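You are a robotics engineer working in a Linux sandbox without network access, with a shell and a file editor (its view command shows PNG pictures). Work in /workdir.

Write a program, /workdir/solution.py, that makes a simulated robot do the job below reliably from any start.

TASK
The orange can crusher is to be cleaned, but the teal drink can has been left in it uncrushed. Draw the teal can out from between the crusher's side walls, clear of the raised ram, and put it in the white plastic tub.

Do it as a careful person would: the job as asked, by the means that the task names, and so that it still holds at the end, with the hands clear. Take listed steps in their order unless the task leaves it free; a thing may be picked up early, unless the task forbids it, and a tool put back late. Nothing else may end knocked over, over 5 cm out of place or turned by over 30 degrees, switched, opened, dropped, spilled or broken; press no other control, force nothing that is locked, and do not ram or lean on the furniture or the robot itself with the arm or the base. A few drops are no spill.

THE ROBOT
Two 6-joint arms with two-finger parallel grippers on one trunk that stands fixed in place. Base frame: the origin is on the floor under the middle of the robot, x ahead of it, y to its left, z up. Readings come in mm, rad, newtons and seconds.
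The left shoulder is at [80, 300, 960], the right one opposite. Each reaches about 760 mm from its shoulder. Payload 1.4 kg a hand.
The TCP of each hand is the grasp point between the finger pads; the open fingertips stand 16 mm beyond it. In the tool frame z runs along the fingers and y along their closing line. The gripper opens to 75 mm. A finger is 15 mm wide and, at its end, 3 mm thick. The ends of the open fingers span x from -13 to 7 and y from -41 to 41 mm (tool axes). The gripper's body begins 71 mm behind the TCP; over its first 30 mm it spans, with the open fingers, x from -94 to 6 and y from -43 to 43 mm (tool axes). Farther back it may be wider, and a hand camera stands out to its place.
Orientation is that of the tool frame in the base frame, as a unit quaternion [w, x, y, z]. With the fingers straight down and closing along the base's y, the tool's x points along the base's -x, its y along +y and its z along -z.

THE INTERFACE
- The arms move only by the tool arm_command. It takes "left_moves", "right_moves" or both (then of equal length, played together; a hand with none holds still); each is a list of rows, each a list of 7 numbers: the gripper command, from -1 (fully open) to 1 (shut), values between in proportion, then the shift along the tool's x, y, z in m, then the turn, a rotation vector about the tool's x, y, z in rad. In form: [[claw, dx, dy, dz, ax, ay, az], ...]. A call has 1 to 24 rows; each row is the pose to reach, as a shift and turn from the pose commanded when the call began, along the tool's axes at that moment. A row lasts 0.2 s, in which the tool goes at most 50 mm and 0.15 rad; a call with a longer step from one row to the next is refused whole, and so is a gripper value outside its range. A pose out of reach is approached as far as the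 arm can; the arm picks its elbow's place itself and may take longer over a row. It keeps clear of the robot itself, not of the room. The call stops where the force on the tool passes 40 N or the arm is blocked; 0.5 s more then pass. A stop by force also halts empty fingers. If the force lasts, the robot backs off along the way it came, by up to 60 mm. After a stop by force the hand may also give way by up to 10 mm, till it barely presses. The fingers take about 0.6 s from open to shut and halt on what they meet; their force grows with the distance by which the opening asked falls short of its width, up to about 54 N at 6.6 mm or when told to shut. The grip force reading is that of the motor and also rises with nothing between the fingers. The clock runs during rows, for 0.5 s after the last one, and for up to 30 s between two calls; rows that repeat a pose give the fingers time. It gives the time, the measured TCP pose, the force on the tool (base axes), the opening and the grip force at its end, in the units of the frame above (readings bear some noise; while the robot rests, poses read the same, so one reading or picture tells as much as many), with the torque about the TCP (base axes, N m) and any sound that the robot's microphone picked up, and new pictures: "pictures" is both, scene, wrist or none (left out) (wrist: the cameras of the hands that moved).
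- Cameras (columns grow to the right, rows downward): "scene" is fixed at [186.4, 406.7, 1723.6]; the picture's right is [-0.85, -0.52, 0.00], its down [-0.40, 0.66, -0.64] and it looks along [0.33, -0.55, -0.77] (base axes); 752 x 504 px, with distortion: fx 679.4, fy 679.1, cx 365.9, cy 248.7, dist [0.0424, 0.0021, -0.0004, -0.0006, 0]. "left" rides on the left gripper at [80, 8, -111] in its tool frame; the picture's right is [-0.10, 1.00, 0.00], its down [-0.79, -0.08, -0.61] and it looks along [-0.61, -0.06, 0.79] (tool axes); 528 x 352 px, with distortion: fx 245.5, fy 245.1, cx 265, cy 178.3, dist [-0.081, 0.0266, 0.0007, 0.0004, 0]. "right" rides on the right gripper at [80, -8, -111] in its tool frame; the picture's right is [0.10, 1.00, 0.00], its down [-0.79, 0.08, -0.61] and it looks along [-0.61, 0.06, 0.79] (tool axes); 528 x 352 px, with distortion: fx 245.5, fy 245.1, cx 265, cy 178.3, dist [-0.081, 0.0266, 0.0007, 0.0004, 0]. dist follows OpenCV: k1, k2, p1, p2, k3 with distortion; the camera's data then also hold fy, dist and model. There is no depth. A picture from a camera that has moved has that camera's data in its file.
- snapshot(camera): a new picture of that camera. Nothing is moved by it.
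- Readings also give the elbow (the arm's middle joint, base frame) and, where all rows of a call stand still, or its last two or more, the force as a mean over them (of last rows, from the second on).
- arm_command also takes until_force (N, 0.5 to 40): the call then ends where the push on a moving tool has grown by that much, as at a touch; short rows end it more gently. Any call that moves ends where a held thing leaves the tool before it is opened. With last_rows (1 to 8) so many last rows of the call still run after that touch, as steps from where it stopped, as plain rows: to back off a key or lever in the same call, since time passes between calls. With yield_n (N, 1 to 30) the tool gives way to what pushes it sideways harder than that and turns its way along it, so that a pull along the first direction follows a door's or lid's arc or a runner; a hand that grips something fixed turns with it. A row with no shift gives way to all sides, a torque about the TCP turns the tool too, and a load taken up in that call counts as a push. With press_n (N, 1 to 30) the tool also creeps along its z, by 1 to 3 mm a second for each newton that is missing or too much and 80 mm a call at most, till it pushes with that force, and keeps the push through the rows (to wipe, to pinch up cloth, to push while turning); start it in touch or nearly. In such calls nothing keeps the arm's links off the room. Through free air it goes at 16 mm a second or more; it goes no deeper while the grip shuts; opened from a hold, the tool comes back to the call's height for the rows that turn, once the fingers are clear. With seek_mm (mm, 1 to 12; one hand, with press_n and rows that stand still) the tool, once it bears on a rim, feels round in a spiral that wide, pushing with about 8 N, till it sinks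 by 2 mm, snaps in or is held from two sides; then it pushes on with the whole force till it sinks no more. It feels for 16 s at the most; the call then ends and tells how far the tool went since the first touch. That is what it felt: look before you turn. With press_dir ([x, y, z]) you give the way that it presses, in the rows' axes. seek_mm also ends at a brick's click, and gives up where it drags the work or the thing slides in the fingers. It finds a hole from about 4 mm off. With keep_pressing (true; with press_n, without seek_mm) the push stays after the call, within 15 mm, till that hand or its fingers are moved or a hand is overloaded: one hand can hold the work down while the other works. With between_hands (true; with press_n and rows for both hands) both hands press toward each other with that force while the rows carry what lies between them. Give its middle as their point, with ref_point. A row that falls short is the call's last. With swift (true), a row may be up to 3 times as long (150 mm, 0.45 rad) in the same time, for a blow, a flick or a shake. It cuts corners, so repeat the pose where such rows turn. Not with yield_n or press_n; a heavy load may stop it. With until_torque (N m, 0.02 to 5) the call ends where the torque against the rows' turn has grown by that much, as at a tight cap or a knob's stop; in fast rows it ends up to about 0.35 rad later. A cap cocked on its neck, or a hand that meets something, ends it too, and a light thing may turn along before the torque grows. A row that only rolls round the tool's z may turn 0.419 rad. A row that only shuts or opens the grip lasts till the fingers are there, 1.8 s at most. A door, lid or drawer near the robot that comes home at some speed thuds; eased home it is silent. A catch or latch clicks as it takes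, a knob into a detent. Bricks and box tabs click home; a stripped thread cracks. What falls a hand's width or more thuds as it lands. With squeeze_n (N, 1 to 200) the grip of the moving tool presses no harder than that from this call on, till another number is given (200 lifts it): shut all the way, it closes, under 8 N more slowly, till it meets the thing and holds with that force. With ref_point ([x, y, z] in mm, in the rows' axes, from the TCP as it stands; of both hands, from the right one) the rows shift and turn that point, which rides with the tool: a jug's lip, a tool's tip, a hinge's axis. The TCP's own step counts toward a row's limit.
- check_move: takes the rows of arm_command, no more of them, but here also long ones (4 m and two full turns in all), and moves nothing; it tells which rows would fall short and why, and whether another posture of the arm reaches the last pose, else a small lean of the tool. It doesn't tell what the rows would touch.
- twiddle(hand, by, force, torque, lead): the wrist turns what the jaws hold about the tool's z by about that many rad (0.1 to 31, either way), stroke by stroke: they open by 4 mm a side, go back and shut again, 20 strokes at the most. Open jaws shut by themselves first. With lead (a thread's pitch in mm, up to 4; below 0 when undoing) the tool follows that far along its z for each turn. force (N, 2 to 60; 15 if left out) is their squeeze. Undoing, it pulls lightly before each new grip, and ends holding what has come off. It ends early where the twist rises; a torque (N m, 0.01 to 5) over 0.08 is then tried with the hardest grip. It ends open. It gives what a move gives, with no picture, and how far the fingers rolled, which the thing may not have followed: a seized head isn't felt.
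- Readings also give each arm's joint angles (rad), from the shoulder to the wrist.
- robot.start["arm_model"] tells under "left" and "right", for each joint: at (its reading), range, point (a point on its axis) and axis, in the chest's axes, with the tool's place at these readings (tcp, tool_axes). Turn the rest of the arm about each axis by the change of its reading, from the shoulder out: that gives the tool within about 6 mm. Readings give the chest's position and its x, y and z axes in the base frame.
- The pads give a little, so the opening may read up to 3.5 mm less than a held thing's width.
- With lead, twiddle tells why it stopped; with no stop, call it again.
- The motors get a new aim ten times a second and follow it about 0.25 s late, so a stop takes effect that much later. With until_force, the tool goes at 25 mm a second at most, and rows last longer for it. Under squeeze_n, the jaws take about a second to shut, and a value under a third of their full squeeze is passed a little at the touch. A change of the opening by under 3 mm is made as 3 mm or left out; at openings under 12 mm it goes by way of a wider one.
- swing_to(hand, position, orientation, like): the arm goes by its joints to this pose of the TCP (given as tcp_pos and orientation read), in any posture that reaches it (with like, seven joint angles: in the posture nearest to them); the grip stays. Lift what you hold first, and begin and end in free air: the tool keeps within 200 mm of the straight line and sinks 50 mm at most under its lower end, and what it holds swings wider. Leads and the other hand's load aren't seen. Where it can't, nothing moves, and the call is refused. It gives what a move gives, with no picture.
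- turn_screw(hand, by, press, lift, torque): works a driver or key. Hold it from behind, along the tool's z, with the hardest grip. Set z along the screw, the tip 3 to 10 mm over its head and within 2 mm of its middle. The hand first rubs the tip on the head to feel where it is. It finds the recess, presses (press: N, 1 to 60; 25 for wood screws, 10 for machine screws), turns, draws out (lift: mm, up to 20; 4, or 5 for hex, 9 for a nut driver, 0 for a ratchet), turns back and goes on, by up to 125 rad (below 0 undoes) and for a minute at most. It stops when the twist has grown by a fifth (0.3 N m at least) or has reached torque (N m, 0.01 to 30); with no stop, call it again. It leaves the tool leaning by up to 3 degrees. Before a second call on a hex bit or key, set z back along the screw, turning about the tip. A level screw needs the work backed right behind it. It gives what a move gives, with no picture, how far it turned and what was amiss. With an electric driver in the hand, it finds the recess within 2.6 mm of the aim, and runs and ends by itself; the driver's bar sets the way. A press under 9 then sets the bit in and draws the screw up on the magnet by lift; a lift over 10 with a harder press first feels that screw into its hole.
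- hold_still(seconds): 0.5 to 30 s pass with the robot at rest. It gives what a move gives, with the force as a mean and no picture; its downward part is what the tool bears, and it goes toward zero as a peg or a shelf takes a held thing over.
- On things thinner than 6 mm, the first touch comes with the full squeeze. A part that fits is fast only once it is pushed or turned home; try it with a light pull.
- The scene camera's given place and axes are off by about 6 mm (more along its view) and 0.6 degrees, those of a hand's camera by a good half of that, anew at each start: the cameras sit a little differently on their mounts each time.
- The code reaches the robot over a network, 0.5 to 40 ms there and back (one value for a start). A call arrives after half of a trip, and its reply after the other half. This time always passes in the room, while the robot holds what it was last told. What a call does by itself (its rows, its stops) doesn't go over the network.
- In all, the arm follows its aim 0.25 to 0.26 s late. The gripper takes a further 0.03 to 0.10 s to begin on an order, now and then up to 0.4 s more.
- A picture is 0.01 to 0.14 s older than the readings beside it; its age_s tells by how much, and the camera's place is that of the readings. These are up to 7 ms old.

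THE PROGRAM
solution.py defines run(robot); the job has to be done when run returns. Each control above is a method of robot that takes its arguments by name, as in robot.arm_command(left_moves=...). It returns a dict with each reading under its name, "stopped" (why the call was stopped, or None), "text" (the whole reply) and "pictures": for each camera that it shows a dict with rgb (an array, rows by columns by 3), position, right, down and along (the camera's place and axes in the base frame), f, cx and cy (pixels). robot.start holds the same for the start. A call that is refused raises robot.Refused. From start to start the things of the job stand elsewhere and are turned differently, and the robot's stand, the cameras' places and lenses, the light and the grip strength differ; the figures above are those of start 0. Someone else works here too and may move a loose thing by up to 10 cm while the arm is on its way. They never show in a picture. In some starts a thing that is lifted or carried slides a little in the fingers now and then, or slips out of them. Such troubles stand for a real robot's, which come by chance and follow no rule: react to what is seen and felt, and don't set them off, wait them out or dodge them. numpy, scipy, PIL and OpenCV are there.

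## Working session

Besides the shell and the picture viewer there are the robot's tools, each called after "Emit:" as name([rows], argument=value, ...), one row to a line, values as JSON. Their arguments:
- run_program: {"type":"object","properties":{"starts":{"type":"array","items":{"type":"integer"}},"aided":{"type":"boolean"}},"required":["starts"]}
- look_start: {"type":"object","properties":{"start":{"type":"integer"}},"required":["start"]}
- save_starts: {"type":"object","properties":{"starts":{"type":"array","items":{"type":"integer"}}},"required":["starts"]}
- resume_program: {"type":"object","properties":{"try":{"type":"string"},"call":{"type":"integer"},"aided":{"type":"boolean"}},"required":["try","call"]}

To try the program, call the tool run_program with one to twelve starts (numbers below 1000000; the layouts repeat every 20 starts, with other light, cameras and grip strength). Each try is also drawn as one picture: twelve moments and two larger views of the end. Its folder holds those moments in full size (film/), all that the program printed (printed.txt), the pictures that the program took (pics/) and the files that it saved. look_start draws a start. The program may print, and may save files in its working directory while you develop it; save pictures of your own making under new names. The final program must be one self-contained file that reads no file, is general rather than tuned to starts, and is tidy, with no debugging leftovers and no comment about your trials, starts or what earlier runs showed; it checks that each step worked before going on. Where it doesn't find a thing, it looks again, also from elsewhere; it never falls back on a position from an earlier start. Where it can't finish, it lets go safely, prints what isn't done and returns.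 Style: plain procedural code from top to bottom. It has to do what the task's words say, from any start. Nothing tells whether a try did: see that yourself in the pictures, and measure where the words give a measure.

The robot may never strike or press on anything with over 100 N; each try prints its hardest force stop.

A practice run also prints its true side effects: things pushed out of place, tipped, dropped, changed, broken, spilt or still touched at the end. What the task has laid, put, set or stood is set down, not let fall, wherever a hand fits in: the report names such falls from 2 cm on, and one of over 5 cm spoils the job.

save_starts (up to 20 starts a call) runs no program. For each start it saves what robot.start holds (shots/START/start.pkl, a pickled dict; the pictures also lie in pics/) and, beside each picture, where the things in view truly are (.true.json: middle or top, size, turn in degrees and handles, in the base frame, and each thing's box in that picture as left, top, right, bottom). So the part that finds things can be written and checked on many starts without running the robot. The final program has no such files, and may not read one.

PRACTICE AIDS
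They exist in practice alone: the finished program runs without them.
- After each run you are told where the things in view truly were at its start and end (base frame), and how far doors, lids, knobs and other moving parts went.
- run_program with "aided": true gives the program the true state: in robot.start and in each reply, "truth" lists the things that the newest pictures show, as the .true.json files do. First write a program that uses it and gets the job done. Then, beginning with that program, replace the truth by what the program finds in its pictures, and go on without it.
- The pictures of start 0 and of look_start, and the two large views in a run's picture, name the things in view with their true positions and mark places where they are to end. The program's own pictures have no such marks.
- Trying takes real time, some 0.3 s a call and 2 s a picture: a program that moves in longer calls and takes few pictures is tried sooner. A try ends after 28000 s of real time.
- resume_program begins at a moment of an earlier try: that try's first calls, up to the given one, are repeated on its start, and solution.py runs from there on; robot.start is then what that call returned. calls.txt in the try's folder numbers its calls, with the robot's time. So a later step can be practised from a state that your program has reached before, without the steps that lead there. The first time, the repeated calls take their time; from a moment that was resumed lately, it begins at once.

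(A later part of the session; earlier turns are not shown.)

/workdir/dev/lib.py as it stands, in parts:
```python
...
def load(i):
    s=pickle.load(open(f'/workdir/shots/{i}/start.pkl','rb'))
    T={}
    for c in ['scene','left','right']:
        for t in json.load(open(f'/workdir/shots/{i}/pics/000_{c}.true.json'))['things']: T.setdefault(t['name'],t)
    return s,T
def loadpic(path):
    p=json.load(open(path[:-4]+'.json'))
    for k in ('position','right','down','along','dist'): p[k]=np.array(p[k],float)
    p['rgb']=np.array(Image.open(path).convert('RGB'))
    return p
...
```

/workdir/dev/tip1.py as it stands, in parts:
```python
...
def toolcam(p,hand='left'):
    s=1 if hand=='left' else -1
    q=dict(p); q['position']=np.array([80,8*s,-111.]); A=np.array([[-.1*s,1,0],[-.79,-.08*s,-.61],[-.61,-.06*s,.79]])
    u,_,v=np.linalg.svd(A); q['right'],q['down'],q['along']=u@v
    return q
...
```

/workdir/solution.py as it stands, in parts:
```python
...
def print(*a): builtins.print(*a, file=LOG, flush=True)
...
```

```bash
cd /workdir; cat > dev/part_see.py <<'EOF'
"""Draw the teal can out of the can crusher and stand it in the white tub.

The scene camera finds the crusher and the tub. The hand camera finds the can and steers the
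fingers round it. The left hand draws the can out; where the tub is too far for that hand, it
stands the can on the counter and the right hand takes it on. Lengths are in mm, angles in rad.
"""
import itertools

import cv2
import numpy as np
from scipy import ndimage
from scipy.optimize import least_squares
from scipy.spatial.transform import Rotation

UP = np.array([0.0, 0.0, 1.0])
OPEN, SHUT = -1.0, 1.0

# Sizes of the things.
COUNTER = 880.0                 # height of the counter top
PLATE = COUNTER + 10            # top of the crusher's base plate
TUB_FLOOR = COUNTER + 4
TUB_RIM = COUNTER + 65
RIM_HALF = np.array([89.0, 82.0])
RIM_CORNER = 32.0
FLOOR_HALF = np.array([66.0, 59.0])
CAN_RADIUS, CAN_HALF, LABEL_HALF = 33.0, 57.5, 40.0

# The robot and how it holds the can.
SIDE = {"left": 1.0, "right": -1.0}
FINGERTIPS = np.array([[5.5, -39.5, 16.0], [5.5, 39.5, 16.0]])     # open, in tool axes
CAMERA = np.array([80.0, 0.0, -111.0])                             # in tool axes
PITCH = np.radians(75)          # of the fingers from straight down: they pass under the ram
GRIP_UP = 26.0                  # above the can's middle: the fingers pass over walls and rim
SQUEEZE = 15.0                  # N, light enough for an empty can
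REACH = 700.0                   # from the arm's first axis; beyond it the elbow is nearly straight
LIFT = 82.0                     # carries the can's foot over the side walls and the tub's rim

state = {}


# ---------------------------------------------------------------- geometry

def unit(v):
    return v / np.linalg.norm(v, axis=-1, keepdims=True)


def heading(yaw):
    return np.array([np.cos(yaw), np.sin(yaw), 0.0])


def tool_axes(yaw, pitch):
    """Fingers raised by pitch from straight down, towards yaw, closing along a level line."""
    return Rotation.from_euler("ZY", [yaw, np.pi - pitch]).as_matrix()


def turn_onto(a, b):
    """The smallest rotation that takes direction a onto direction b."""
    return Rotation.align_vectors([b], [a])[0].as_matrix()


def project(pic, points):
    d = np.asarray(points, float) - pic["position"]
    depth = np.maximum(d @ pic["along"], 1.0)
    x, y = np.clip(d @ pic["right"] / depth, -2, 2), np.clip(d @ pic["down"] / depth, -2, 2)
    k1, k2, p1, p2, k3 = pic.get("dist", np.zeros(5))
    r = x * x + y * y
    gain = 1 + r * (k1 + r * (k2 + r * k3))
    u = pic["f"] * (x * gain + 2 * p1 * x * y + p2 * (r + 2 * x * x)) + pic["cx"]
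    v = pic.get("fy", pic["f"]) * (y * gain + p1 * (r + 2 * y * y) + 2 * p2 * x * y) + pic["cy"]
    return np.stack([u, v], -1)


def ray(pic, pixel):
    lens = np.array([[pic["f"], 0, pic["cx"]], [0, pic.get("fy", pic["f"]), pic["cy"]], [0, 0, 1]])
    dist = np.asarray(pic.get("dist", np.zeros(5)), float)
    x, y = cv2.undistortPoints(np.array([[pixel]], float), lens, dist)[0, 0]
    return unit(x * pic["right"] + y * pic["down"] + pic["along"])


def at_height(pic, pixel, z):
    d = ray(pic, pixel)
    return pic["position"] + d * (z - pic["position"][2]) / d[2]


def silhouette(pic, solids):
    """Mask of convex solids, each given by its corners."""
    mask = np.zeros(pic["rgb"].shape[:2], np.uint8)
    for corners in solids:
        hull = cv2.convexHull(np.rint(project(pic, corners) * 16).astype(np.int32))
        cv2.fillConvexPoly(mask, hull, 1, shift=4)
    return mask > 0


def box(x, y, z):
    return np.array(list(itertools.product(x, y, z)), float)


def cylinder(middle, axis, radius, half):
    ring = [[radius * np.cos(a), radius * np.sin(a), h] for a in np.arange(16) * np.pi / 8 for h in (-half, half)]
    return middle + np.array(ring) @ turn_onto(UP, axis).T


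def channels(pic, blur):
    return np.moveaxis(cv2.GaussianBlur(pic["rgb"].astype(np.float32), (0, 0), blur), 2, 0)


def sample(image, pixels):
    return ndimage.map_coordinates(image, [pixels[..., 1], pixels[..., 0]], order=1, mode="nearest")


def blobs(mask, least):
    """The connected parts of a mask that have enough pixels, largest first."""
    mask = cv2.morphologyEx(mask.astype(np.uint8), cv2.MORPH_OPEN, np.ones((2, 2), np.uint8), anchor=(0, 0))
    count, labels, stats, _ = cv2.connectedComponentsWithStats(mask, connectivity=4)
    order = sorted(range(1, count), key=lambda k: -stats[k, 4])
    return [labels == k for k in order[:8] if stats[k, 4] >= least]


def centroid(mask):
    return np.argwhere(mask).mean(0)[::-1]


# ---------------------------------------------------------------- seeing the crusher

def crusher_solids():
    """Plate, back, side walls, cheeks, ram and lever, about the spot where a can stands."""
    solids = [box((-68, 95), (-54, 54), (-10, 0)), box((85, 95), (-54, 54), (0, 148))]
    for wall in ((-54, -49), (49, 54)):
        solids += [box((-26, 95), wall, (0, 49)), box((45, 95), wall, (0, 148))]
    lean = Rotation.from_euler("y", -20, degrees=True).as_matrix()
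    for part in (box((-7, 7), (-39, 39), (0, 105)), box((-7, 7), (-7, 7), (105, 270))):
        solids.append(part @ lean.T + [65, 0, 127])
    return solids


def orange(pic):
    r, g, b = channels(pic, 0.7)
    return (r - b > 0.56 * r + 4) & (g - b > 0.12 * (r - b)) & (g - b < 0.68 * (r - b))


def fit_crusher(pic, spot, tilt=np.eye(3)):
    """Slide the crusher's outline over the orange pixels; gives its spot and the share matched."""
    mask = orange(pic)
    gain = np.where(mask, 1.0, -0.6)
    solids = [corners @ tilt.T for corners in crusher_solids()]

    def outline(place):
        return silhouette(pic, [corners + place for corners in solids])

    best = gain[outline(spot)].sum()
    for step in (32, 16, 8, 4, 2, 1):
        for _ in range(8):
            near = [spot + step * tilt @ heading(a) for a in np.arange(8) * np.pi / 4]
            scores = [gain[outline(place)].sum() for place in near]
            if max(scores) <= best:
                break
            spot, best = near[int(np.argmax(scores))], max(scores)
    covered = outline(spot)
    return spot, (mask & covered).sum() / max(covered.sum(), 1500)


def find_crusher(pic):
    fits = []
    for blob in blobs(orange(pic), 400)[:3]:
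        x, y, _ = at_height(pic, centroid(blob), PLATE + 70)
        if 400 < x < 850 and abs(y) < 550:
            fits.append(fit_crusher(pic, np.array([x - 40, y, PLATE])))
    spot, share = max(fits, key=lambda fit: fit[1], default=(None, 0))
    return spot if share > 0.45 else None


# ---------------------------------------------------------------- seeing the tub

def rim_points():
    """Points round the tub's rim, with their outward directions."""
    a, b = RIM_HALF - RIM_CORNER
    points, normals = [], []
    for angle in np.radians(np.arange(9, 360, 18)):
        n = heading(angle)[:2]
        points.append(np.sign(n) * [a, b] + RIM_CORNER * n)
        normals.append(n)
    for t, s in itertools.product(np.linspace(-0.9, 0.9, 10), (1, -1)):
        points += [[s * RIM_HALF[0], t * b], [t * a, s * RIM_HALF[1]]]
        normals += [[s, 0], [0, s]]
    return np.array(points), np.array(normals, float)


def match_rim(pic, hidden):
    """Lay the picture on the plane of the rim and try the rim at every place and turn.

    Gives the places, and for each the best share of the rim that lies on a white edge and its turn.
    """
    cell, pad = 2.0, 56
    xs = np.arange(420 - pad * cell, 840 + pad * cell, cell)
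    ys = np.arange(-440 - pad * cell, 160 + pad * cell, cell)
    grid = np.stack(np.meshgrid(xs, ys, [TUB_RIM], indexing="ij"), -1)[:, :, 0]
    rgb = channels(pic, 0.6)
    rgb[:, hidden] = np.nan
    pixels = project(pic, grid).astype(np.float32)
    top = np.array([cv2.remap(c, pixels, None, cv2.INTER_LINEAR, borderValue=np.nan) for c in rgb])
    pale = top.min(0)
    level = max(np.percentile(np.nan_to_num(pale), 99), 60)
    white = (np.clip((pale / level - 0.6) / 0.2, 0, 1) * (pale > 0.72 * top.max(0))).astype(np.float32)

    def shifted(image, by):
        return cv2.warpAffine(image, np.float32([[1, 0, -by[1]], [0, 1, -by[0]]]), image.shape[::-1])

    edges = []
    for k in range(24):
        out = heading(k * np.pi / 12) * 3.5 / cell
        drop = np.clip((shifted(pale, -out) - shifted(pale, out)) / (0.16 * level), 0, 1)
        edges.append(np.nan_to_num(drop * shifted(white, -out)))
    points, normals = rim_points()
    rows, columns = len(xs) - 2 * pad, len(ys) - 2 * pad
    yaws = np.radians(np.arange(0, 180, 3))
    scores = np.zeros((len(yaws), rows, columns), np.float32)
    for score, yaw in zip(scores, yaws):
        turned = points @ [[np.cos(yaw), np.sin(yaw)], [-np.sin(yaw), np.cos(yaw)]]
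        ways = np.rint((np.arctan2(normals[:, 1], normals[:, 0]) + yaw) * 12 / np.pi).astype(int) % 24
        for (i, j), way in zip(np.rint(turned / cell).astype(int) + pad, ways):
            score += edges[way][i:i + rows, j:j + columns]
    return grid[pad:-pad, pad:-pad], scores.max(0) / len(points), yaws[scores.argmax(0)]


# ---------------------------------------------------------------- seeing the can

def teal(pic):
    r, g, b = channels(pic, 0.9)
    chroma = (g + b) / 2 - r
    return (chroma > 0.05 * (r + g + b + 50)) & (g - b < 0.5 * chroma + 4) & (b - g < 0.25 * chroma + 2)


def label_outline(pic, middle, axis):
    """Pixels round the visible half of the can's label."""
    towards = pic["position"] - middle
    towards = towards - (towards @ axis) * axis
    limit = np.arccos(min(CAN_RADIUS / np.linalg.norm(towards), 0.99))
    t, one = (np.arange(24) - 11.5) / 12, np.ones(24)
    angle = np.arcsin(np.r_[t, one, -t, -one] * np.sin(limit))[:, None]
    height = np.r_[one, -t, -one, t][:, None] * LABEL_HALF
    front = unit(towards)
    out = np.cos(angle) * front + np.sin(angle) * np.cross(axis, front)
    return project(pic, middle + CAN_RADIUS * out + height * axis)


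def fit_label(pic, blob, axis, firmness):
    """Fit the label to a teal blob, keeping near the given axis by firmness.

    Gives the can's middle, its axis and the share of the outline that lies on an edge.
    """
    hull = np.zeros(blob.shape, np.uint8)
    cv2.fillConvexPoly(hull, cv2.convexHull(cv2.findNonZero(blob.astype(np.uint8))), 1)
    outside = cv2.distanceTransform(1 - hull, cv2.DIST_L2, 5) - cv2.distanceTransform(hull, cv2.DIST_L2, 5)
    r, g, b = pic["rgb"].astype(np.float32).transpose(2, 0, 1)
    chroma = (g + b) / 2 - r
    frame = turn_onto(UP, axis)
    sight = ray(pic, centroid(hull))
    distance = pic["f"] * np.sqrt(4 * CAN_RADIUS * LABEL_HALF / hull.sum() / (sight @ pic["along"]) ** 3)
    x = np.r_[pic["position"] + sight * (distance + 18), 0, 0]

    def tilted(x):
        return unit(frame @ [x[3] / 57.3, x[4] / 57.3, 1])

    def outline(x):
        return label_outline(pic, x[:3], tilted(x))

    def in_picture(pixels):
        return ((pixels > 3) & (pixels < np.array(blob.shape[::-1]) - 4)).all(1)

    def off_blob(x):
        pixels = outline(x)
        return np.r_[(sample(outside, pixels) - 1) * in_picture(pixels), firmness * x[3:]]

    x = least_squares(off_blob, x, loss="soft_l1", max_nfev=40).x
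    for span in (5, 3):
        pixels = outline(x)
        along = np.roll(pixels, -1, 0) - np.roll(pixels, 1, 0)
        out = unit(along[:, ::-1] * [1, -1])
        out *= np.sign(((pixels - pixels.mean(0)) * out).sum())
        steps = np.arange(-span, span + 0.1, 0.25)
        profile = sample(chroma, pixels[:, None] + out[:, None] * steps[:, None])
        fall = -4 * ndimage.gaussian_filter1d(profile, 3, axis=1, order=1, mode="nearest")
        peak = np.maximum(fall - 0.6 * fall.max(1, keepdims=True), 0) + 1e-9
        edge = pixels + out * ((peak @ steps) / peak.sum(1))[:, None]
        weight = np.clip(fall.max(1) / 8 - 0.25, 0, 1) * in_picture(pixels)

        def off_edge(x):
            return ((outline(x) - edge) * out).sum(1)

        x = least_squares(lambda x: np.r_[weight * off_edge(x), firmness * x[3:]], x,
                          loss="cauchy", f_scale=0.7, max_nfev=40).x
    on_edge = (weight > 0.2) & (np.abs(off_edge(x)) < 1.3) & (np.abs(sample(outside, outline(x))) < 8)
    return x[:3], tilted(x), on_edge.mean()


def find_can(pic, near, within, axes, firmness):
    """The best fit of the label near a place, trying each of the axes; None if there is none."""
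    fits = []
    for blob in blobs(teal(pic), 150):
        miss = np.cross(near - pic["position"], ray(pic, centroid(blob)))
        if np.linalg.norm(miss) < within + CAN_RADIUS and len(fits) < 2 * len(axes):
            fits += [fit_label(pic, blob, axis, firmness) for axis in axes]
    fits = [fit for fit in fits if fit[2] > 0.4 and np.linalg.norm(fit[0] - near) < within]
    return max(fits, key=lambda fit: fit[2], default=None)


def mount_error(pic, position, axes):
    """How far the hand camera sits from its stated place, from where it shows the open fingertips."""
    tips = position + FINGERTIPS @ axes.T
    seen = []
    for u, v in np.rint(project(pic, tips)).astype(int):
        patch = pic["rgb"][v - 22:v + 23, u - 18:u + 19].max(2)
        patch = cv2.resize(patch, None, fx=4, fy=4, interpolation=cv2.INTER_CUBIC).astype(float)
        dark, light = np.percentile(patch[-48:], 8), np.median(patch[:48])
        labels, count = ndimage.label(ndimage.binary_opening(patch < (dark + light) / 2, iterations=4))
        if count == 0 or light < dark + 35:
            return None
        finger = np.argwhere(labels == 1 + np.bincount(labels[-1], minlength=count + 1)[1:].argmax())
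        end = finger[finger[:, 0] < finger[:, 0].min() + 12].mean(0)[::-1]
        seen.append((end + 0.5) / 4 - 0.5 + [u - 18, v - 22])
    fit = least_squares(lambda e: (project(pic, tips - axes @ e) - seen).ravel(), np.zeros(3))
    return fit.x if np.abs(fit.fun).max() < 1.2 and np.linalg.norm(fit.x) < 14 else None
EOF
cat > dev/t_see.py <<'EOF'
import sys,glob,time,re; sys.path.insert(0,'/workdir/dev')
from lib import load,loadpic
from part_see import *
from tip1 import toolcam
np.set_printoptions(precision=1,suppress=True,linewidth=220)
for d in sorted(glob.glob('runs/00[34]_start*'),key=lambda s:int(s.split('start')[1])):
    i=int(d.split('start')[1]); s,T=load(i); c0=np.array(T['empty drink can']['centre'])
    fs=sorted(glob.glob(d+'/pics/*left.png'))
    print(i,'mount',mount_error(toolcam(loadpic(fs[1])),np.zeros(3),np.eye(3)),end=' ')
    a=UP;c=c0;o=''
    for k,f in enumerate(fs[1:8]):
        t0=time.time(); r=find_can(loadpic(f),c,60,[a],0.05 if k<2 else 0.5)
        if r is None: o+='| None '; continue
        c,a,q=r; o+='|%3.0f %3.0f %3.0f %3.0f %3.0f %.2f'%(*(c-c0),*np.degrees(a[:2]),q)
    print(o)
print(time.time()-t0)
o=''
for i in range(20):
    s,T=load(i); t0=time.time(); c=find_crusher(s['pictures']['scene']); o+=' %d:%s'%(i,None if c is None else (c-T['empty drink can']['centre'])[:2].round())
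print(o,time.time()-t0)
EOF
python3 dev/t_see.py
```

```text
0 mount [ 5.6  1.4 -3.9] /workdir/dev/part_see.py:44: RuntimeWarning: invalid value encountered in divide
  return v / np.linalg.norm(v, axis=-1, keepdims=True)
Traceback (most recent call last):
  File "/workdir/dev/t_see.py", line 12, in <module>
    t0=time.time(); r=find_can(loadpic(f),c,60,[a],0.05 if k<2 else 0.5)
                      ~~~~~~~~^^^^^^^^^^^^^^^^^^^^^^^^^^^^^^^^^^^^^^^^^^
  File "/workdir/dev/part_see.py", line 302, in find_can
    fits += [fit_label(pic, blob, axis, firmness) for axis in axes]
             ~~~~~~~~~^^^^^^^^^^^^^^^^^^^^^^^^^^^
  File "/workdir/dev/part_see.py", line 290, in fit_label
    x = least_squares(lambda x: np.r_[weight * off_edge(x), firmness * x[3:]], x,
        ~~~~~~~~~~~~~^^^^^^^^^^^^^^^^^^^^^^^^^^^^^^^^^^^^^^^^^^^^^^^^^^^^^^^^^^^^
ValueError: Residuals are not finite in the initial point.
```

```bash
cd /workdir; python3 - <<'EOF'
s=open('dev/part_see.py').read()
s=s.replace("return v / np.linalg.norm(v, axis=-1, keepdims=True)","return v / (np.linalg.norm(v, axis=-1, keepdims=True) + 1e-12)")
s=s.replace("    x = np.r_[pic[\"position\"] + sight * (distance + 18), 0, 0]\n","    guess = pic[\"position\"] + sight * (distance + 18)\n")
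s=s.replace("return label_outline(pic, x[:3], tilted(x))","return label_outline(pic, guess + x[:3], tilted(x))")
s=s.replace("""    def off_blob(x):
        pixels = outline(x)
        return np.r_[(sample(outside, pixels) - 1) * in_picture(pixels), firmness * x[3:]]

    x = least_squares(off_blob, x, loss="soft_l1", max_nfev=40).x
""","""    def off_blob(x):
        return np.r_[(sample(outside, outline(x)) - 1) * shown, firmness * x[3:]]

    x = np.zeros(5)
    for _ in range(2):
        shown = in_picture(outline(x))
        x = least_squares(off_blob, x, loss="soft_l1", x_scale=10.0, max_nfev=20).x
""")
s=s.replace("return x[:3], tilted(x), on_edge.mean()","return guess + x[:3], tilted(x), on_edge.mean()")
open('dev/part_see.py','w').write(s)
EOF
python3 dev/t_see.py
```

```text
0 mount [ 5.6  1.4 -3.9] | 11  -2  13  -3  -1 0.94|  7   1  12  -1  -2 0.98|  6   1  11  -2  -2 0.95|  6   1  11  -1  -2 0.83|  6   1  10  -1  -2 1.00|  6  -0  10  -1  -2 0.97|  7  -1  10  -2  -2 0.89
1 mount [ 1.  -0.3  5.7] | -5  -3  13  -2  -1 0.97| -4  -1  13  -2  -1 0.98| -5   0  12  -2  -1 0.96| -6   0  11  -2  -1 0.96| -6  -0  10  -2  -1 0.97| -5   0  10  -2  -1 0.92| -5  -1  10  -3  -1 0.69
2 mount [ 3.   0.7 -0.9] |  3  -4   5   0  -1 0.97|  3  -2   5   1  -1 0.92|  4  -1   5   0  -1 0.97|  4  -1   5  -1  -1 0.94|  3   0   5  -0  -1 1.00|  3   0   5  -0  -1 0.86|  5  -1   5  -1  -1 0.78
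3 mount [3.4 0.6 0.3] | 10   7 -21   3  -3 0.96| 11   7 -19   3  -3 1.00| 10   6 -17   3  -3 0.98| 10   5 -15   4  -3 0.97| 10   5 -14   4  -2 0.99| 10   4 -12   4  -2 0.92| 11   4 -11   3  -2 0.82
4 mount [ 1.1 -0.3  0.1] |  6   4  -1  -0   0 0.96|  6   4  -2   0   0 0.98|  5   3  -2   0   1 0.99|  5   2  -1   0   1 0.92|  5   2  -1   0   1 0.97|  5   1  -1   0   1 0.83|  5   2  -1  -1   1 0.82
5 mount [ 0.5  3.3 -1.9] |  2  -5  16  -3   1 0.97|  1  -4  15  -2   1 0.97|  1  -4  13  -2   1 0.89| None |  2  -5  12  -2   1 0.92|  4  -6  11  -2   1 0.66|  4  -9  12  -4   2 0.58
6 mount [ 3.1 -1.4 -2.6] |  4  -7  12  -2   2 0.97|  5  -3  12  -2   2 0.96|  5  -2  12  -1   1 0.93|  4  -2  12  -1   1 0.94|  4  -1  11  -1   1 0.99|  6  -1  11  -2   1 0.81|  5  -0  11  -3   1 0.79
7 mount [ 4.   1.1 -2.3] |  3  -5  22  -4  -5 0.97|  1  -1  21  -2  -5 0.94|  2  -1  19  -3  -5 0.92|  2  -1  18  -2  -5 0.92|  1  -1  17  -3  -5 0.97|  2  -1  16  -3  -5 0.93|  3  -2  17  -4  -5 0.84
8 mount [1.3 0.8 2.2] |  2  -7  -4   0  -0 0.98|  3  -4  -4   2   0 0.94|  3  -2  -3   0   0 0.97|  3  -1  -2   0   0 0.99|  3   0  -2   0  -0 0.98|  3   1  -1   0   0 0.90|  5  -1  -1  -1   0 0.75
9 mount [ 2.1  2.9 -0.8] | -0 -11  16  -3   8 0.98|  0  -8  17  -2   8 1.00| -1  -8  17  -2   7 0.96| -0  -7  16  -2   7 0.97| -0  -6  15  -2   7 0.94| -0  -6  14  -2   7 0.85|  1  -9  15  -3   8 0.66
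10 mount [-0.2  1.   7.2] | -2   0   2  -1   0 0.97| -1   0   2  -0   0 0.98| -3  -1   1  -0   0 0.97| -2  -2   2   0   0 0.95| -3  -3   2   0   1 0.96| -3  -2   1   1   0 0.94| -2  -4   2  -1   0 0.73
11 mount [-6.6  3.4  3.6] | -4 -10   7  -3   7 0.98| -3  -7   6  -2   7 0.99| -4  -7   5  -2   6 0.95| -4  -6   5  -2   6 0.98| None | -3  -5   3  -3   6 0.83| -0  -9   4  -3   6 0.61
12 mount [ 2.   4.5 -1.7] |  9  -9 -21   3  -1 0.98| 11  -5 -19   5   0 0.96| 10  -4 -16   3   0 0.98| 11  -3 -15   3   0 0.98| 17  -3 -13   3  -0 0.88| 16  -3  -9   3   1 0.94| 16  -6  -9   3   1 0.75
13 mount [ 1.1 -4.3  1.5] | -5  -5  20  -2   1 0.96| -5  -2  18   0   1 0.92| -3   1  18  -3   0 0.98| -4   3  18  -3   0 0.98| -4   5  16  -3  -0 0.96| -4   5  15  -3  -0 0.92| -3   9  15  -4  -0 0.74
0.057561397552490234
 0:[6. 1.] 1:[-7. -2.] 2:[-19.   5.] 3:[ 4. -3.] 4:[4. 6.] 5:[-11.   2.] 6:[ 0. -3.] 7:[4. 8.] 8:[-4. 11.] 9:[  5. -13.] 10:[-6. -9.] 11:[-4. -6.] 12:[ 1. -2.] 13:[ 3. -6.] 14:[-5. -0.] 15:[-5.  1.] 16:[-7. -3.] 17:[ 8. 13.] 18:[ 0. -4.] 19:[4. 3.] 0.07348251342773438
```

```bash
cd /workdir; python3 - <<'EOF'
import sys,glob; sys.path.insert(0,'dev')
from lib import load,loadpic,Image
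from part_see import *
ims=[]
for i,k in ((5,4),(11,5),(5,7),(11,7)):
    p=loadpic(sorted(glob.glob(f'runs/004_start{i}/pics/*left.png'))[k]); m=teal(p); B=blobs(m,150)
    im=p['rgb'].copy(); 
    for b in B: cv2.drawContours(im,cv2.findContours(b.astype(np.uint8),cv2.RETR_LIST,cv2.CHAIN_APPROX_NONE)[0],-1,(255,0,255),1)
    c,a,q=fit_label(p,B[0],UP,0.5); print([b.sum() for b in B],c,a,q)
    for u,v in label_outline(p,c,a): cv2.circle(im,(int(u+.5),int(v+.5)),1,(255,255,0),-1)
    ims.append(cv2.resize(im[:270,165:365],None,fx=2,fy=2))
Image.fromarray(np.hstack(ims)).save('dev/a.png')
EOF
```

```text
[np.int64(11153)] [515.70176762 175.44017395 960.22708501] [-0.04071347  0.02332387  0.9988986 ] 0.96875
[np.int64(14923)] [561.70685124 174.83565318 950.92209731] [-0.03437032  0.1049833   0.99387987] 0.8854166666666666
[np.int64(20465)] [518.6906933  170.84965403 958.57452441] [-0.06464946  0.02569825  0.99757709] 0.5729166666666666
[np.int64(20691)] [564.19788051 171.22349981 951.09530683] [-0.05742462  0.10898866  0.99238293] 0.6458333333333334
```

View /workdir/dev/a.png

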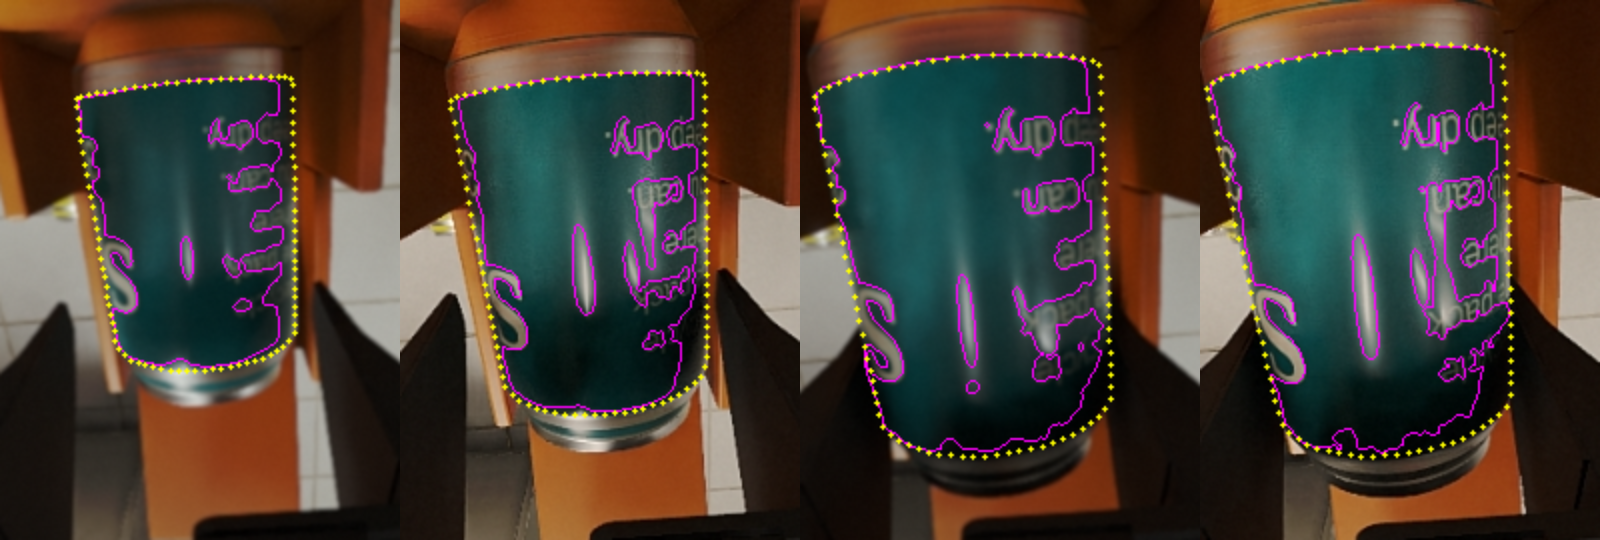

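```bash
cd /workdir; ls; ls dev runs; cat dev/part_see.py
```

```text
dev
pics
runs
shots
solution.py
start0
dev:
a.png
can1.py
cr1.py
fit1.py
fit2.py
kin.py
lib.py
m0.png
m1.png
m2.png
m3.png
m4.png
part_see.py
sheet.py
sum1.py
t_see.py
tip1.py
tub1.py

runs:
002_start0
002_start8
003_start0
003_start8
004_start1
004_start10
004_start11
004_start12
004_start13
004_start2
004_start3
004_start4
004_start5
004_start6
004_start7
004_start9
"""Draw the teal can out of the can crusher and stand it in the white tub.

The scene camera finds the crusher and the tub. The hand camera finds the can and steers the
fingers round it. The left hand draws the can out; where the tub is too far for that hand, it
stands the can on the counter and the right hand takes it on. Lengths are in mm, angles in rad.
"""
import itertools

import cv2
import numpy as np
from scipy import ndimage
from scipy.optimize import least_squares
from scipy.spatial.transform import Rotation

UP = np.array([0.0, 0.0, 1.0])
OPEN, SHUT = -1.0, 1.0

# Sizes of the things.
COUNTER = 880.0                 # height of the counter top
PLATE = COUNTER + 10            # top of the crusher's base plate
TUB_FLOOR = COUNTER + 4
TUB_RIM = COUNTER + 65
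RIM_HALF = np.array([89.0, 82.0])
RIM_CORNER = 32.0
FLOOR_HALF = np.array([66.0, 59.0])
CAN_RADIUS, CAN_HALF, LABEL_HALF = 33.0, 57.5, 40.0

# The robot and how it holds the can.
SIDE = {"left": 1.0, "right": -1.0}
FINGERTIPS = np.array([[5.5, -39.5, 16.0], [5.5, 39.5, 16.0]])     # open, in tool axes
CAMERA = np.array([80.0, 0.0, -111.0])                             # in tool axes
PITCH = np.radians(75)          # of the fingers from straight down: they pass under the ram
GRIP_UP = 26.0                  # above the can's middle: the fingers pass over walls and rim
SQUEEZE = 15.0                  # N, light enough for an empty can
REACH = 700.0                   # from the arm's first axis; beyond it the elbow is nearly straight
LIFT = 82.0                     # carries the can's foot over the side walls and the tub's rim

state = {}


# ---------------------------------------------------------------- geometry

def unit(v):
    return v / (np.linalg.norm(v, axis=-1, keepdims=True) + 1e-12)


def heading(yaw):
    return np.array([np.cos(yaw), np.sin(yaw), 0.0])


def tool_axes(yaw, pitch):
    """Fingers raised by pitch from straight down, towards yaw, closing along a level line."""
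    return Rotation.from_euler("ZY", [yaw, np.pi - pitch]).as_matrix()


def turn_onto(a, b):
    """The smallest rotation that takes direction a onto direction b."""
    return Rotation.align_vectors([b], [a])[0].as_matrix()


def project(pic, points):
    d = np.asarray(points, float) - pic["position"]
    depth = np.maximum(d @ pic["along"], 1.0)
    x, y = np.clip(d @ pic["right"] / depth, -2, 2), np.clip(d @ pic["down"] / depth, -2, 2)
    k1, k2, p1, p2, k3 = pic.get("dist", np.zeros(5))
    r = x * x + y * y
    gain = 1 + r * (k1 + r * (k2 + r * k3))
    u = pic["f"] * (x * gain + 2 * p1 * x * y + p2 * (r + 2 * x * x)) + pic["cx"]
    v = pic.get("fy", pic["f"]) * (y * gain + p1 * (r + 2 * y * y) + 2 * p2 * x * y) + pic["cy"]
    return np.stack([u, v], -1)


def ray(pic, pixel):
    lens = np.array([[pic["f"], 0, pic["cx"]], [0, pic.get("fy", pic["f"]), pic["cy"]], [0, 0, 1]])
    dist = np.asarray(pic.get("dist", np.zeros(5)), float)
    x, y = cv2.undistortPoints(np.array([[pixel]], float), lens, dist)[0, 0]
    return unit(x * pic["right"] + y * pic["down"] + pic["along"])


def at_height(pic, pixel, z):
    d = ray(pic, pixel)
    return pic["position"] + d * (z - pic["position"][2]) / d[2]


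def silhouette(pic, solids):
    """Mask of convex solids, each given by its corners."""
    mask = np.zeros(pic["rgb"].shape[:2], np.uint8)
    for corners in solids:
        hull = cv2.convexHull(np.rint(project(pic, corners) * 16).astype(np.int32))
        cv2.fillConvexPoly(mask, hull, 1, shift=4)
    return mask > 0


def box(x, y, z):
    return np.array(list(itertools.product(x, y, z)), float)


def cylinder(middle, axis, radius, half):
    ring = [[radius * np.cos(a), radius * np.sin(a), h] for a in np.arange(16) * np.pi / 8 for h in (-half, half)]
    return middle + np.array(ring) @ turn_onto(UP, axis).T


def channels(pic, blur):
    return np.moveaxis(cv2.GaussianBlur(pic["rgb"].astype(np.float32), (0, 0), blur), 2, 0)


def sample(image, pixels):
    return ndimage.map_coordinates(image, [pixels[..., 1], pixels[..., 0]], order=1, mode="nearest")


def blobs(mask, least):
    """The connected parts of a mask that have enough pixels, largest first."""
    mask = cv2.morphologyEx(mask.astype(np.uint8), cv2.MORPH_OPEN, np.ones((2, 2), np.uint8), anchor=(0, 0))
    count, labels, stats, _ = cv2.connectedComponentsWithStats(mask, connectivity=4)
    order = sorted(range(1, count), key=lambda k: -stats[k, 4])
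    return [labels == k for k in order[:8] if stats[k, 4] >= least]


def centroid(mask):
    return np.argwhere(mask).mean(0)[::-1]


# ---------------------------------------------------------------- seeing the crusher

def crusher_solids():
    """Plate, back, side walls, cheeks, ram and lever, about the spot where a can stands."""
    solids = [box((-68, 95), (-54, 54), (-10, 0)), box((85, 95), (-54, 54), (0, 148))]
    for wall in ((-54, -49), (49, 54)):
        solids += [box((-26, 95), wall, (0, 49)), box((45, 95), wall, (0, 148))]
    lean = Rotation.from_euler("y", -20, degrees=True).as_matrix()
    for part in (box((-7, 7), (-39, 39), (0, 105)), box((-7, 7), (-7, 7), (105, 270))):
        solids.append(part @ lean.T + [65, 0, 127])
    return solids


def orange(pic):
    r, g, b = channels(pic, 0.7)
    return (r - b > 0.56 * r + 4) & (g - b > 0.12 * (r - b)) & (g - b < 0.68 * (r - b))


def fit_crusher(pic, spot, tilt=np.eye(3)):
    """Slide the crusher's outline over the orange pixels; gives its spot and the share matched."""
    mask = orange(pic)
    gain = np.where(mask, 1.0, -0.6)
    solids = [corners @ tilt.T for corners in crusher_solids()]

    def outline(place):
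        return silhouette(pic, [corners + place for corners in solids])

    best = gain[outline(spot)].sum()
    for step in (32, 16, 8, 4, 2, 1):
        for _ in range(8):
            near = [spot + step * tilt @ heading(a) for a in np.arange(8) * np.pi / 4]
            scores = [gain[outline(place)].sum() for place in near]
            if max(scores) <= best:
                break
            spot, best = near[int(np.argmax(scores))], max(scores)
    covered = outline(spot)
    return spot, (mask & covered).sum() / max(covered.sum(), 1500)


def find_crusher(pic):
    fits = []
    for blob in blobs(orange(pic), 400)[:3]:
        x, y, _ = at_height(pic, centroid(blob), PLATE + 70)
        if 400 < x < 850 and abs(y) < 550:
            fits.append(fit_crusher(pic, np.array([x - 40, y, PLATE])))
    spot, share = max(fits, key=lambda fit: fit[1], default=(None, 0))
    return spot if share > 0.45 else None


# ---------------------------------------------------------------- seeing the tub

def rim_points():
    """Points round the tub's rim, with their outward directions."""
    a, b = RIM_HALF - RIM_CORNER
    points, normals = [], []
    for angle in np.radians(np.arange(9, 360, 18)):
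        n = heading(angle)[:2]
        points.append(np.sign(n) * [a, b] + RIM_CORNER * n)
        normals.append(n)
    for t, s in itertools.product(np.linspace(-0.9, 0.9, 10), (1, -1)):
        points += [[s * RIM_HALF[0], t * b], [t * a, s * RIM_HALF[1]]]
        normals += [[s, 0], [0, s]]
    return np.array(points), np.array(normals, float)


def match_rim(pic, hidden):
    """Lay the picture on the plane of the rim and try the rim at every place and turn.

    Gives the places, and for each the best share of the rim that lies on a white edge and its turn.
    """
    cell, pad = 2.0, 56
    xs = np.arange(420 - pad * cell, 840 + pad * cell, cell)
    ys = np.arange(-440 - pad * cell, 160 + pad * cell, cell)
    grid = np.stack(np.meshgrid(xs, ys, [TUB_RIM], indexing="ij"), -1)[:, :, 0]
    rgb = channels(pic, 0.6)
    rgb[:, hidden] = np.nan
    pixels = project(pic, grid).astype(np.float32)
    top = np.array([cv2.remap(c, pixels, None, cv2.INTER_LINEAR, borderValue=np.nan) for c in rgb])
    pale = top.min(0)
    level = max(np.percentile(np.nan_to_num(pale), 99), 60)
    white = (np.clip((pale / level - 0.6) / 0.2, 0, 1) * (pale > 0.72 * top.max(0))).astype(np.float32)

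    def shifted(image, by):
        return cv2.warpAffine(image, np.float32([[1, 0, -by[1]], [0, 1, -by[0]]]), image.shape[::-1])

    edges = []
    for k in range(24):
        out = heading(k * np.pi / 12) * 3.5 / cell
        drop = np.clip((shifted(pale, -out) - shifted(pale, out)) / (0.16 * level), 0, 1)
        edges.append(np.nan_to_num(drop * shifted(white, -out)))
    points, normals = rim_points()
    rows, columns = len(xs) - 2 * pad, len(ys) - 2 * pad
    yaws = np.radians(np.arange(0, 180, 3))
    scores = np.zeros((len(yaws), rows, columns), np.float32)
    for score, yaw in zip(scores, yaws):
        turned = points @ [[np.cos(yaw), np.sin(yaw)], [-np.sin(yaw), np.cos(yaw)]]
        ways = np.rint((np.arctan2(normals[:, 1], normals[:, 0]) + yaw) * 12 / np.pi).astype(int) % 24
        for (i, j), way in zip(np.rint(turned / cell).astype(int) + pad, ways):
            score += edges[way][i:i + rows, j:j + columns]
    return grid[pad:-pad, pad:-pad], scores.max(0) / len(points), yaws[scores.argmax(0)]


# ---------------------------------------------------------------- seeing the can

def teal(pic):
    r, g, b = channels(pic, 0.9)
    chroma = (g + b) / 2 - r
    return (chroma > 0.05 * (r + g + b + 50)) & (g - b < 0.5 * chroma + 4) & (b - g < 0.25 * chroma + 2)


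def label_outline(pic, middle, axis):
    """Pixels round the visible half of the can's label."""
    towards = pic["position"] - middle
    towards = towards - (towards @ axis) * axis
    limit = np.arccos(min(CAN_RADIUS / np.linalg.norm(towards), 0.99))
    t, one = (np.arange(24) - 11.5) / 12, np.ones(24)
    angle = np.arcsin(np.r_[t, one, -t, -one] * np.sin(limit))[:, None]
    height = np.r_[one, -t, -one, t][:, None] * LABEL_HALF
    front = unit(towards)
    out = np.cos(angle) * front + np.sin(angle) * np.cross(axis, front)
    return project(pic, middle + CAN_RADIUS * out + height * axis)


def fit_label(pic, blob, axis, firmness):
    """Fit the label to a teal blob, keeping near the given axis by firmness.

    Gives the can's middle, its axis and the share of the outline that lies on an edge.
    """
    hull = np.zeros(blob.shape, np.uint8)
    cv2.fillConvexPoly(hull, cv2.convexHull(cv2.findNonZero(blob.astype(np.uint8))), 1)
    outside = cv2.distanceTransform(1 - hull, cv2.DIST_L2, 5) - cv2.distanceTransform(hull, cv2.DIST_L2, 5)
    r, g, b = pic["rgb"].astype(np.float32).transpose(2, 0, 1)
    chroma = (g + b) / 2 - r
    frame = turn_onto(UP, axis)
    sight = ray(pic, centroid(hull))
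    distance = pic["f"] * np.sqrt(4 * CAN_RADIUS * LABEL_HALF / hull.sum() / (sight @ pic["along"]) ** 3)
    guess = pic["position"] + sight * (distance + 18)

    def tilted(x):
        return unit(frame @ [x[3] / 57.3, x[4] / 57.3, 1])

    def outline(x):
        return label_outline(pic, guess + x[:3], tilted(x))

    def in_picture(pixels):
        return ((pixels > 3) & (pixels < np.array(blob.shape[::-1]) - 4)).all(1)

    def off_blob(x):
        return np.r_[(sample(outside, outline(x)) - 1) * shown, firmness * x[3:]]

    x = np.zeros(5)
    for _ in range(2):
        shown = in_picture(outline(x))
        x = least_squares(off_blob, x, loss="soft_l1", x_scale=10.0, max_nfev=20).x
    for span in (5, 3):
        pixels = outline(x)
        along = np.roll(pixels, -1, 0) - np.roll(pixels, 1, 0)
        out = unit(along[:, ::-1] * [1, -1])
        out *= np.sign(((pixels - pixels.mean(0)) * out).sum())
        steps = np.arange(-span, span + 0.1, 0.25)
        profile = sample(chroma, pixels[:, None] + out[:, None] * steps[:, None])
        fall = -4 * ndimage.gaussian_filter1d(profile, 3, axis=1, order=1, mode="nearest")
        peak = np.maximum(fall - 0.6 * fall.max(1, keepdims=True), 0) + 1e-9
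        edge = pixels + out * ((peak @ steps) / peak.sum(1))[:, None]
        weight = np.clip(fall.max(1) / 8 - 0.25, 0, 1) * in_picture(pixels)

        def off_edge(x):
            return ((outline(x) - edge) * out).sum(1)

        x = least_squares(lambda x: np.r_[weight * off_edge(x), firmness * x[3:]], x,
                          loss="cauchy", f_scale=0.7, max_nfev=40).x
    on_edge = (weight > 0.2) & (np.abs(off_edge(x)) < 1.3) & (np.abs(sample(outside, outline(x))) < 8)
    return guess + x[:3], tilted(x), on_edge.mean()


def find_can(pic, near, within, axes, firmness):
    """The best fit of the label near a place, trying each of the axes; None if there is none."""
    fits = []
    for blob in blobs(teal(pic), 150):
        miss = np.cross(near - pic["position"], ray(pic, centroid(blob)))
        if np.linalg.norm(miss) < within + CAN_RADIUS and len(fits) < 2 * len(axes):
            fits += [fit_label(pic, blob, axis, firmness) for axis in axes]
    fits = [fit for fit in fits if fit[2] > 0.4 and np.linalg.norm(fit[0] - near) < within]
    return max(fits, key=lambda fit: fit[2], default=None)


def mount_error(pic, position, axes):
    """How far the hand camera sits from its stated place, from where it shows the open fingertips."""
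    tips = position + FINGERTIPS @ axes.T
    seen = []
    for u, v in np.rint(project(pic, tips)).astype(int):
        patch = pic["rgb"][v - 22:v + 23, u - 18:u + 19].max(2)
        patch = cv2.resize(patch, None, fx=4, fy=4, interpolation=cv2.INTER_CUBIC).astype(float)
        dark, light = np.percentile(patch[-48:], 8), np.median(patch[:48])
        labels, count = ndimage.label(ndimage.binary_opening(patch < (dark + light) / 2, iterations=4))
        if count == 0 or light < dark + 35:
            return None
        finger = np.argwhere(labels == 1 + np.bincount(labels[-1], minlength=count + 1)[1:].argmax())
        end = finger[finger[:, 0] < finger[:, 0].min() + 12].mean(0)[::-1]
        seen.append((end + 0.5) / 4 - 0.5 + [u - 18, v - 22])
    fit = least_squares(lambda e: (project(pic, tips - axes @ e) - seen).ravel(), np.zeros(3))
    return fit.x if np.abs(fit.fun).max() < 1.2 and np.linalg.norm(fit.x) < 14 else None
```

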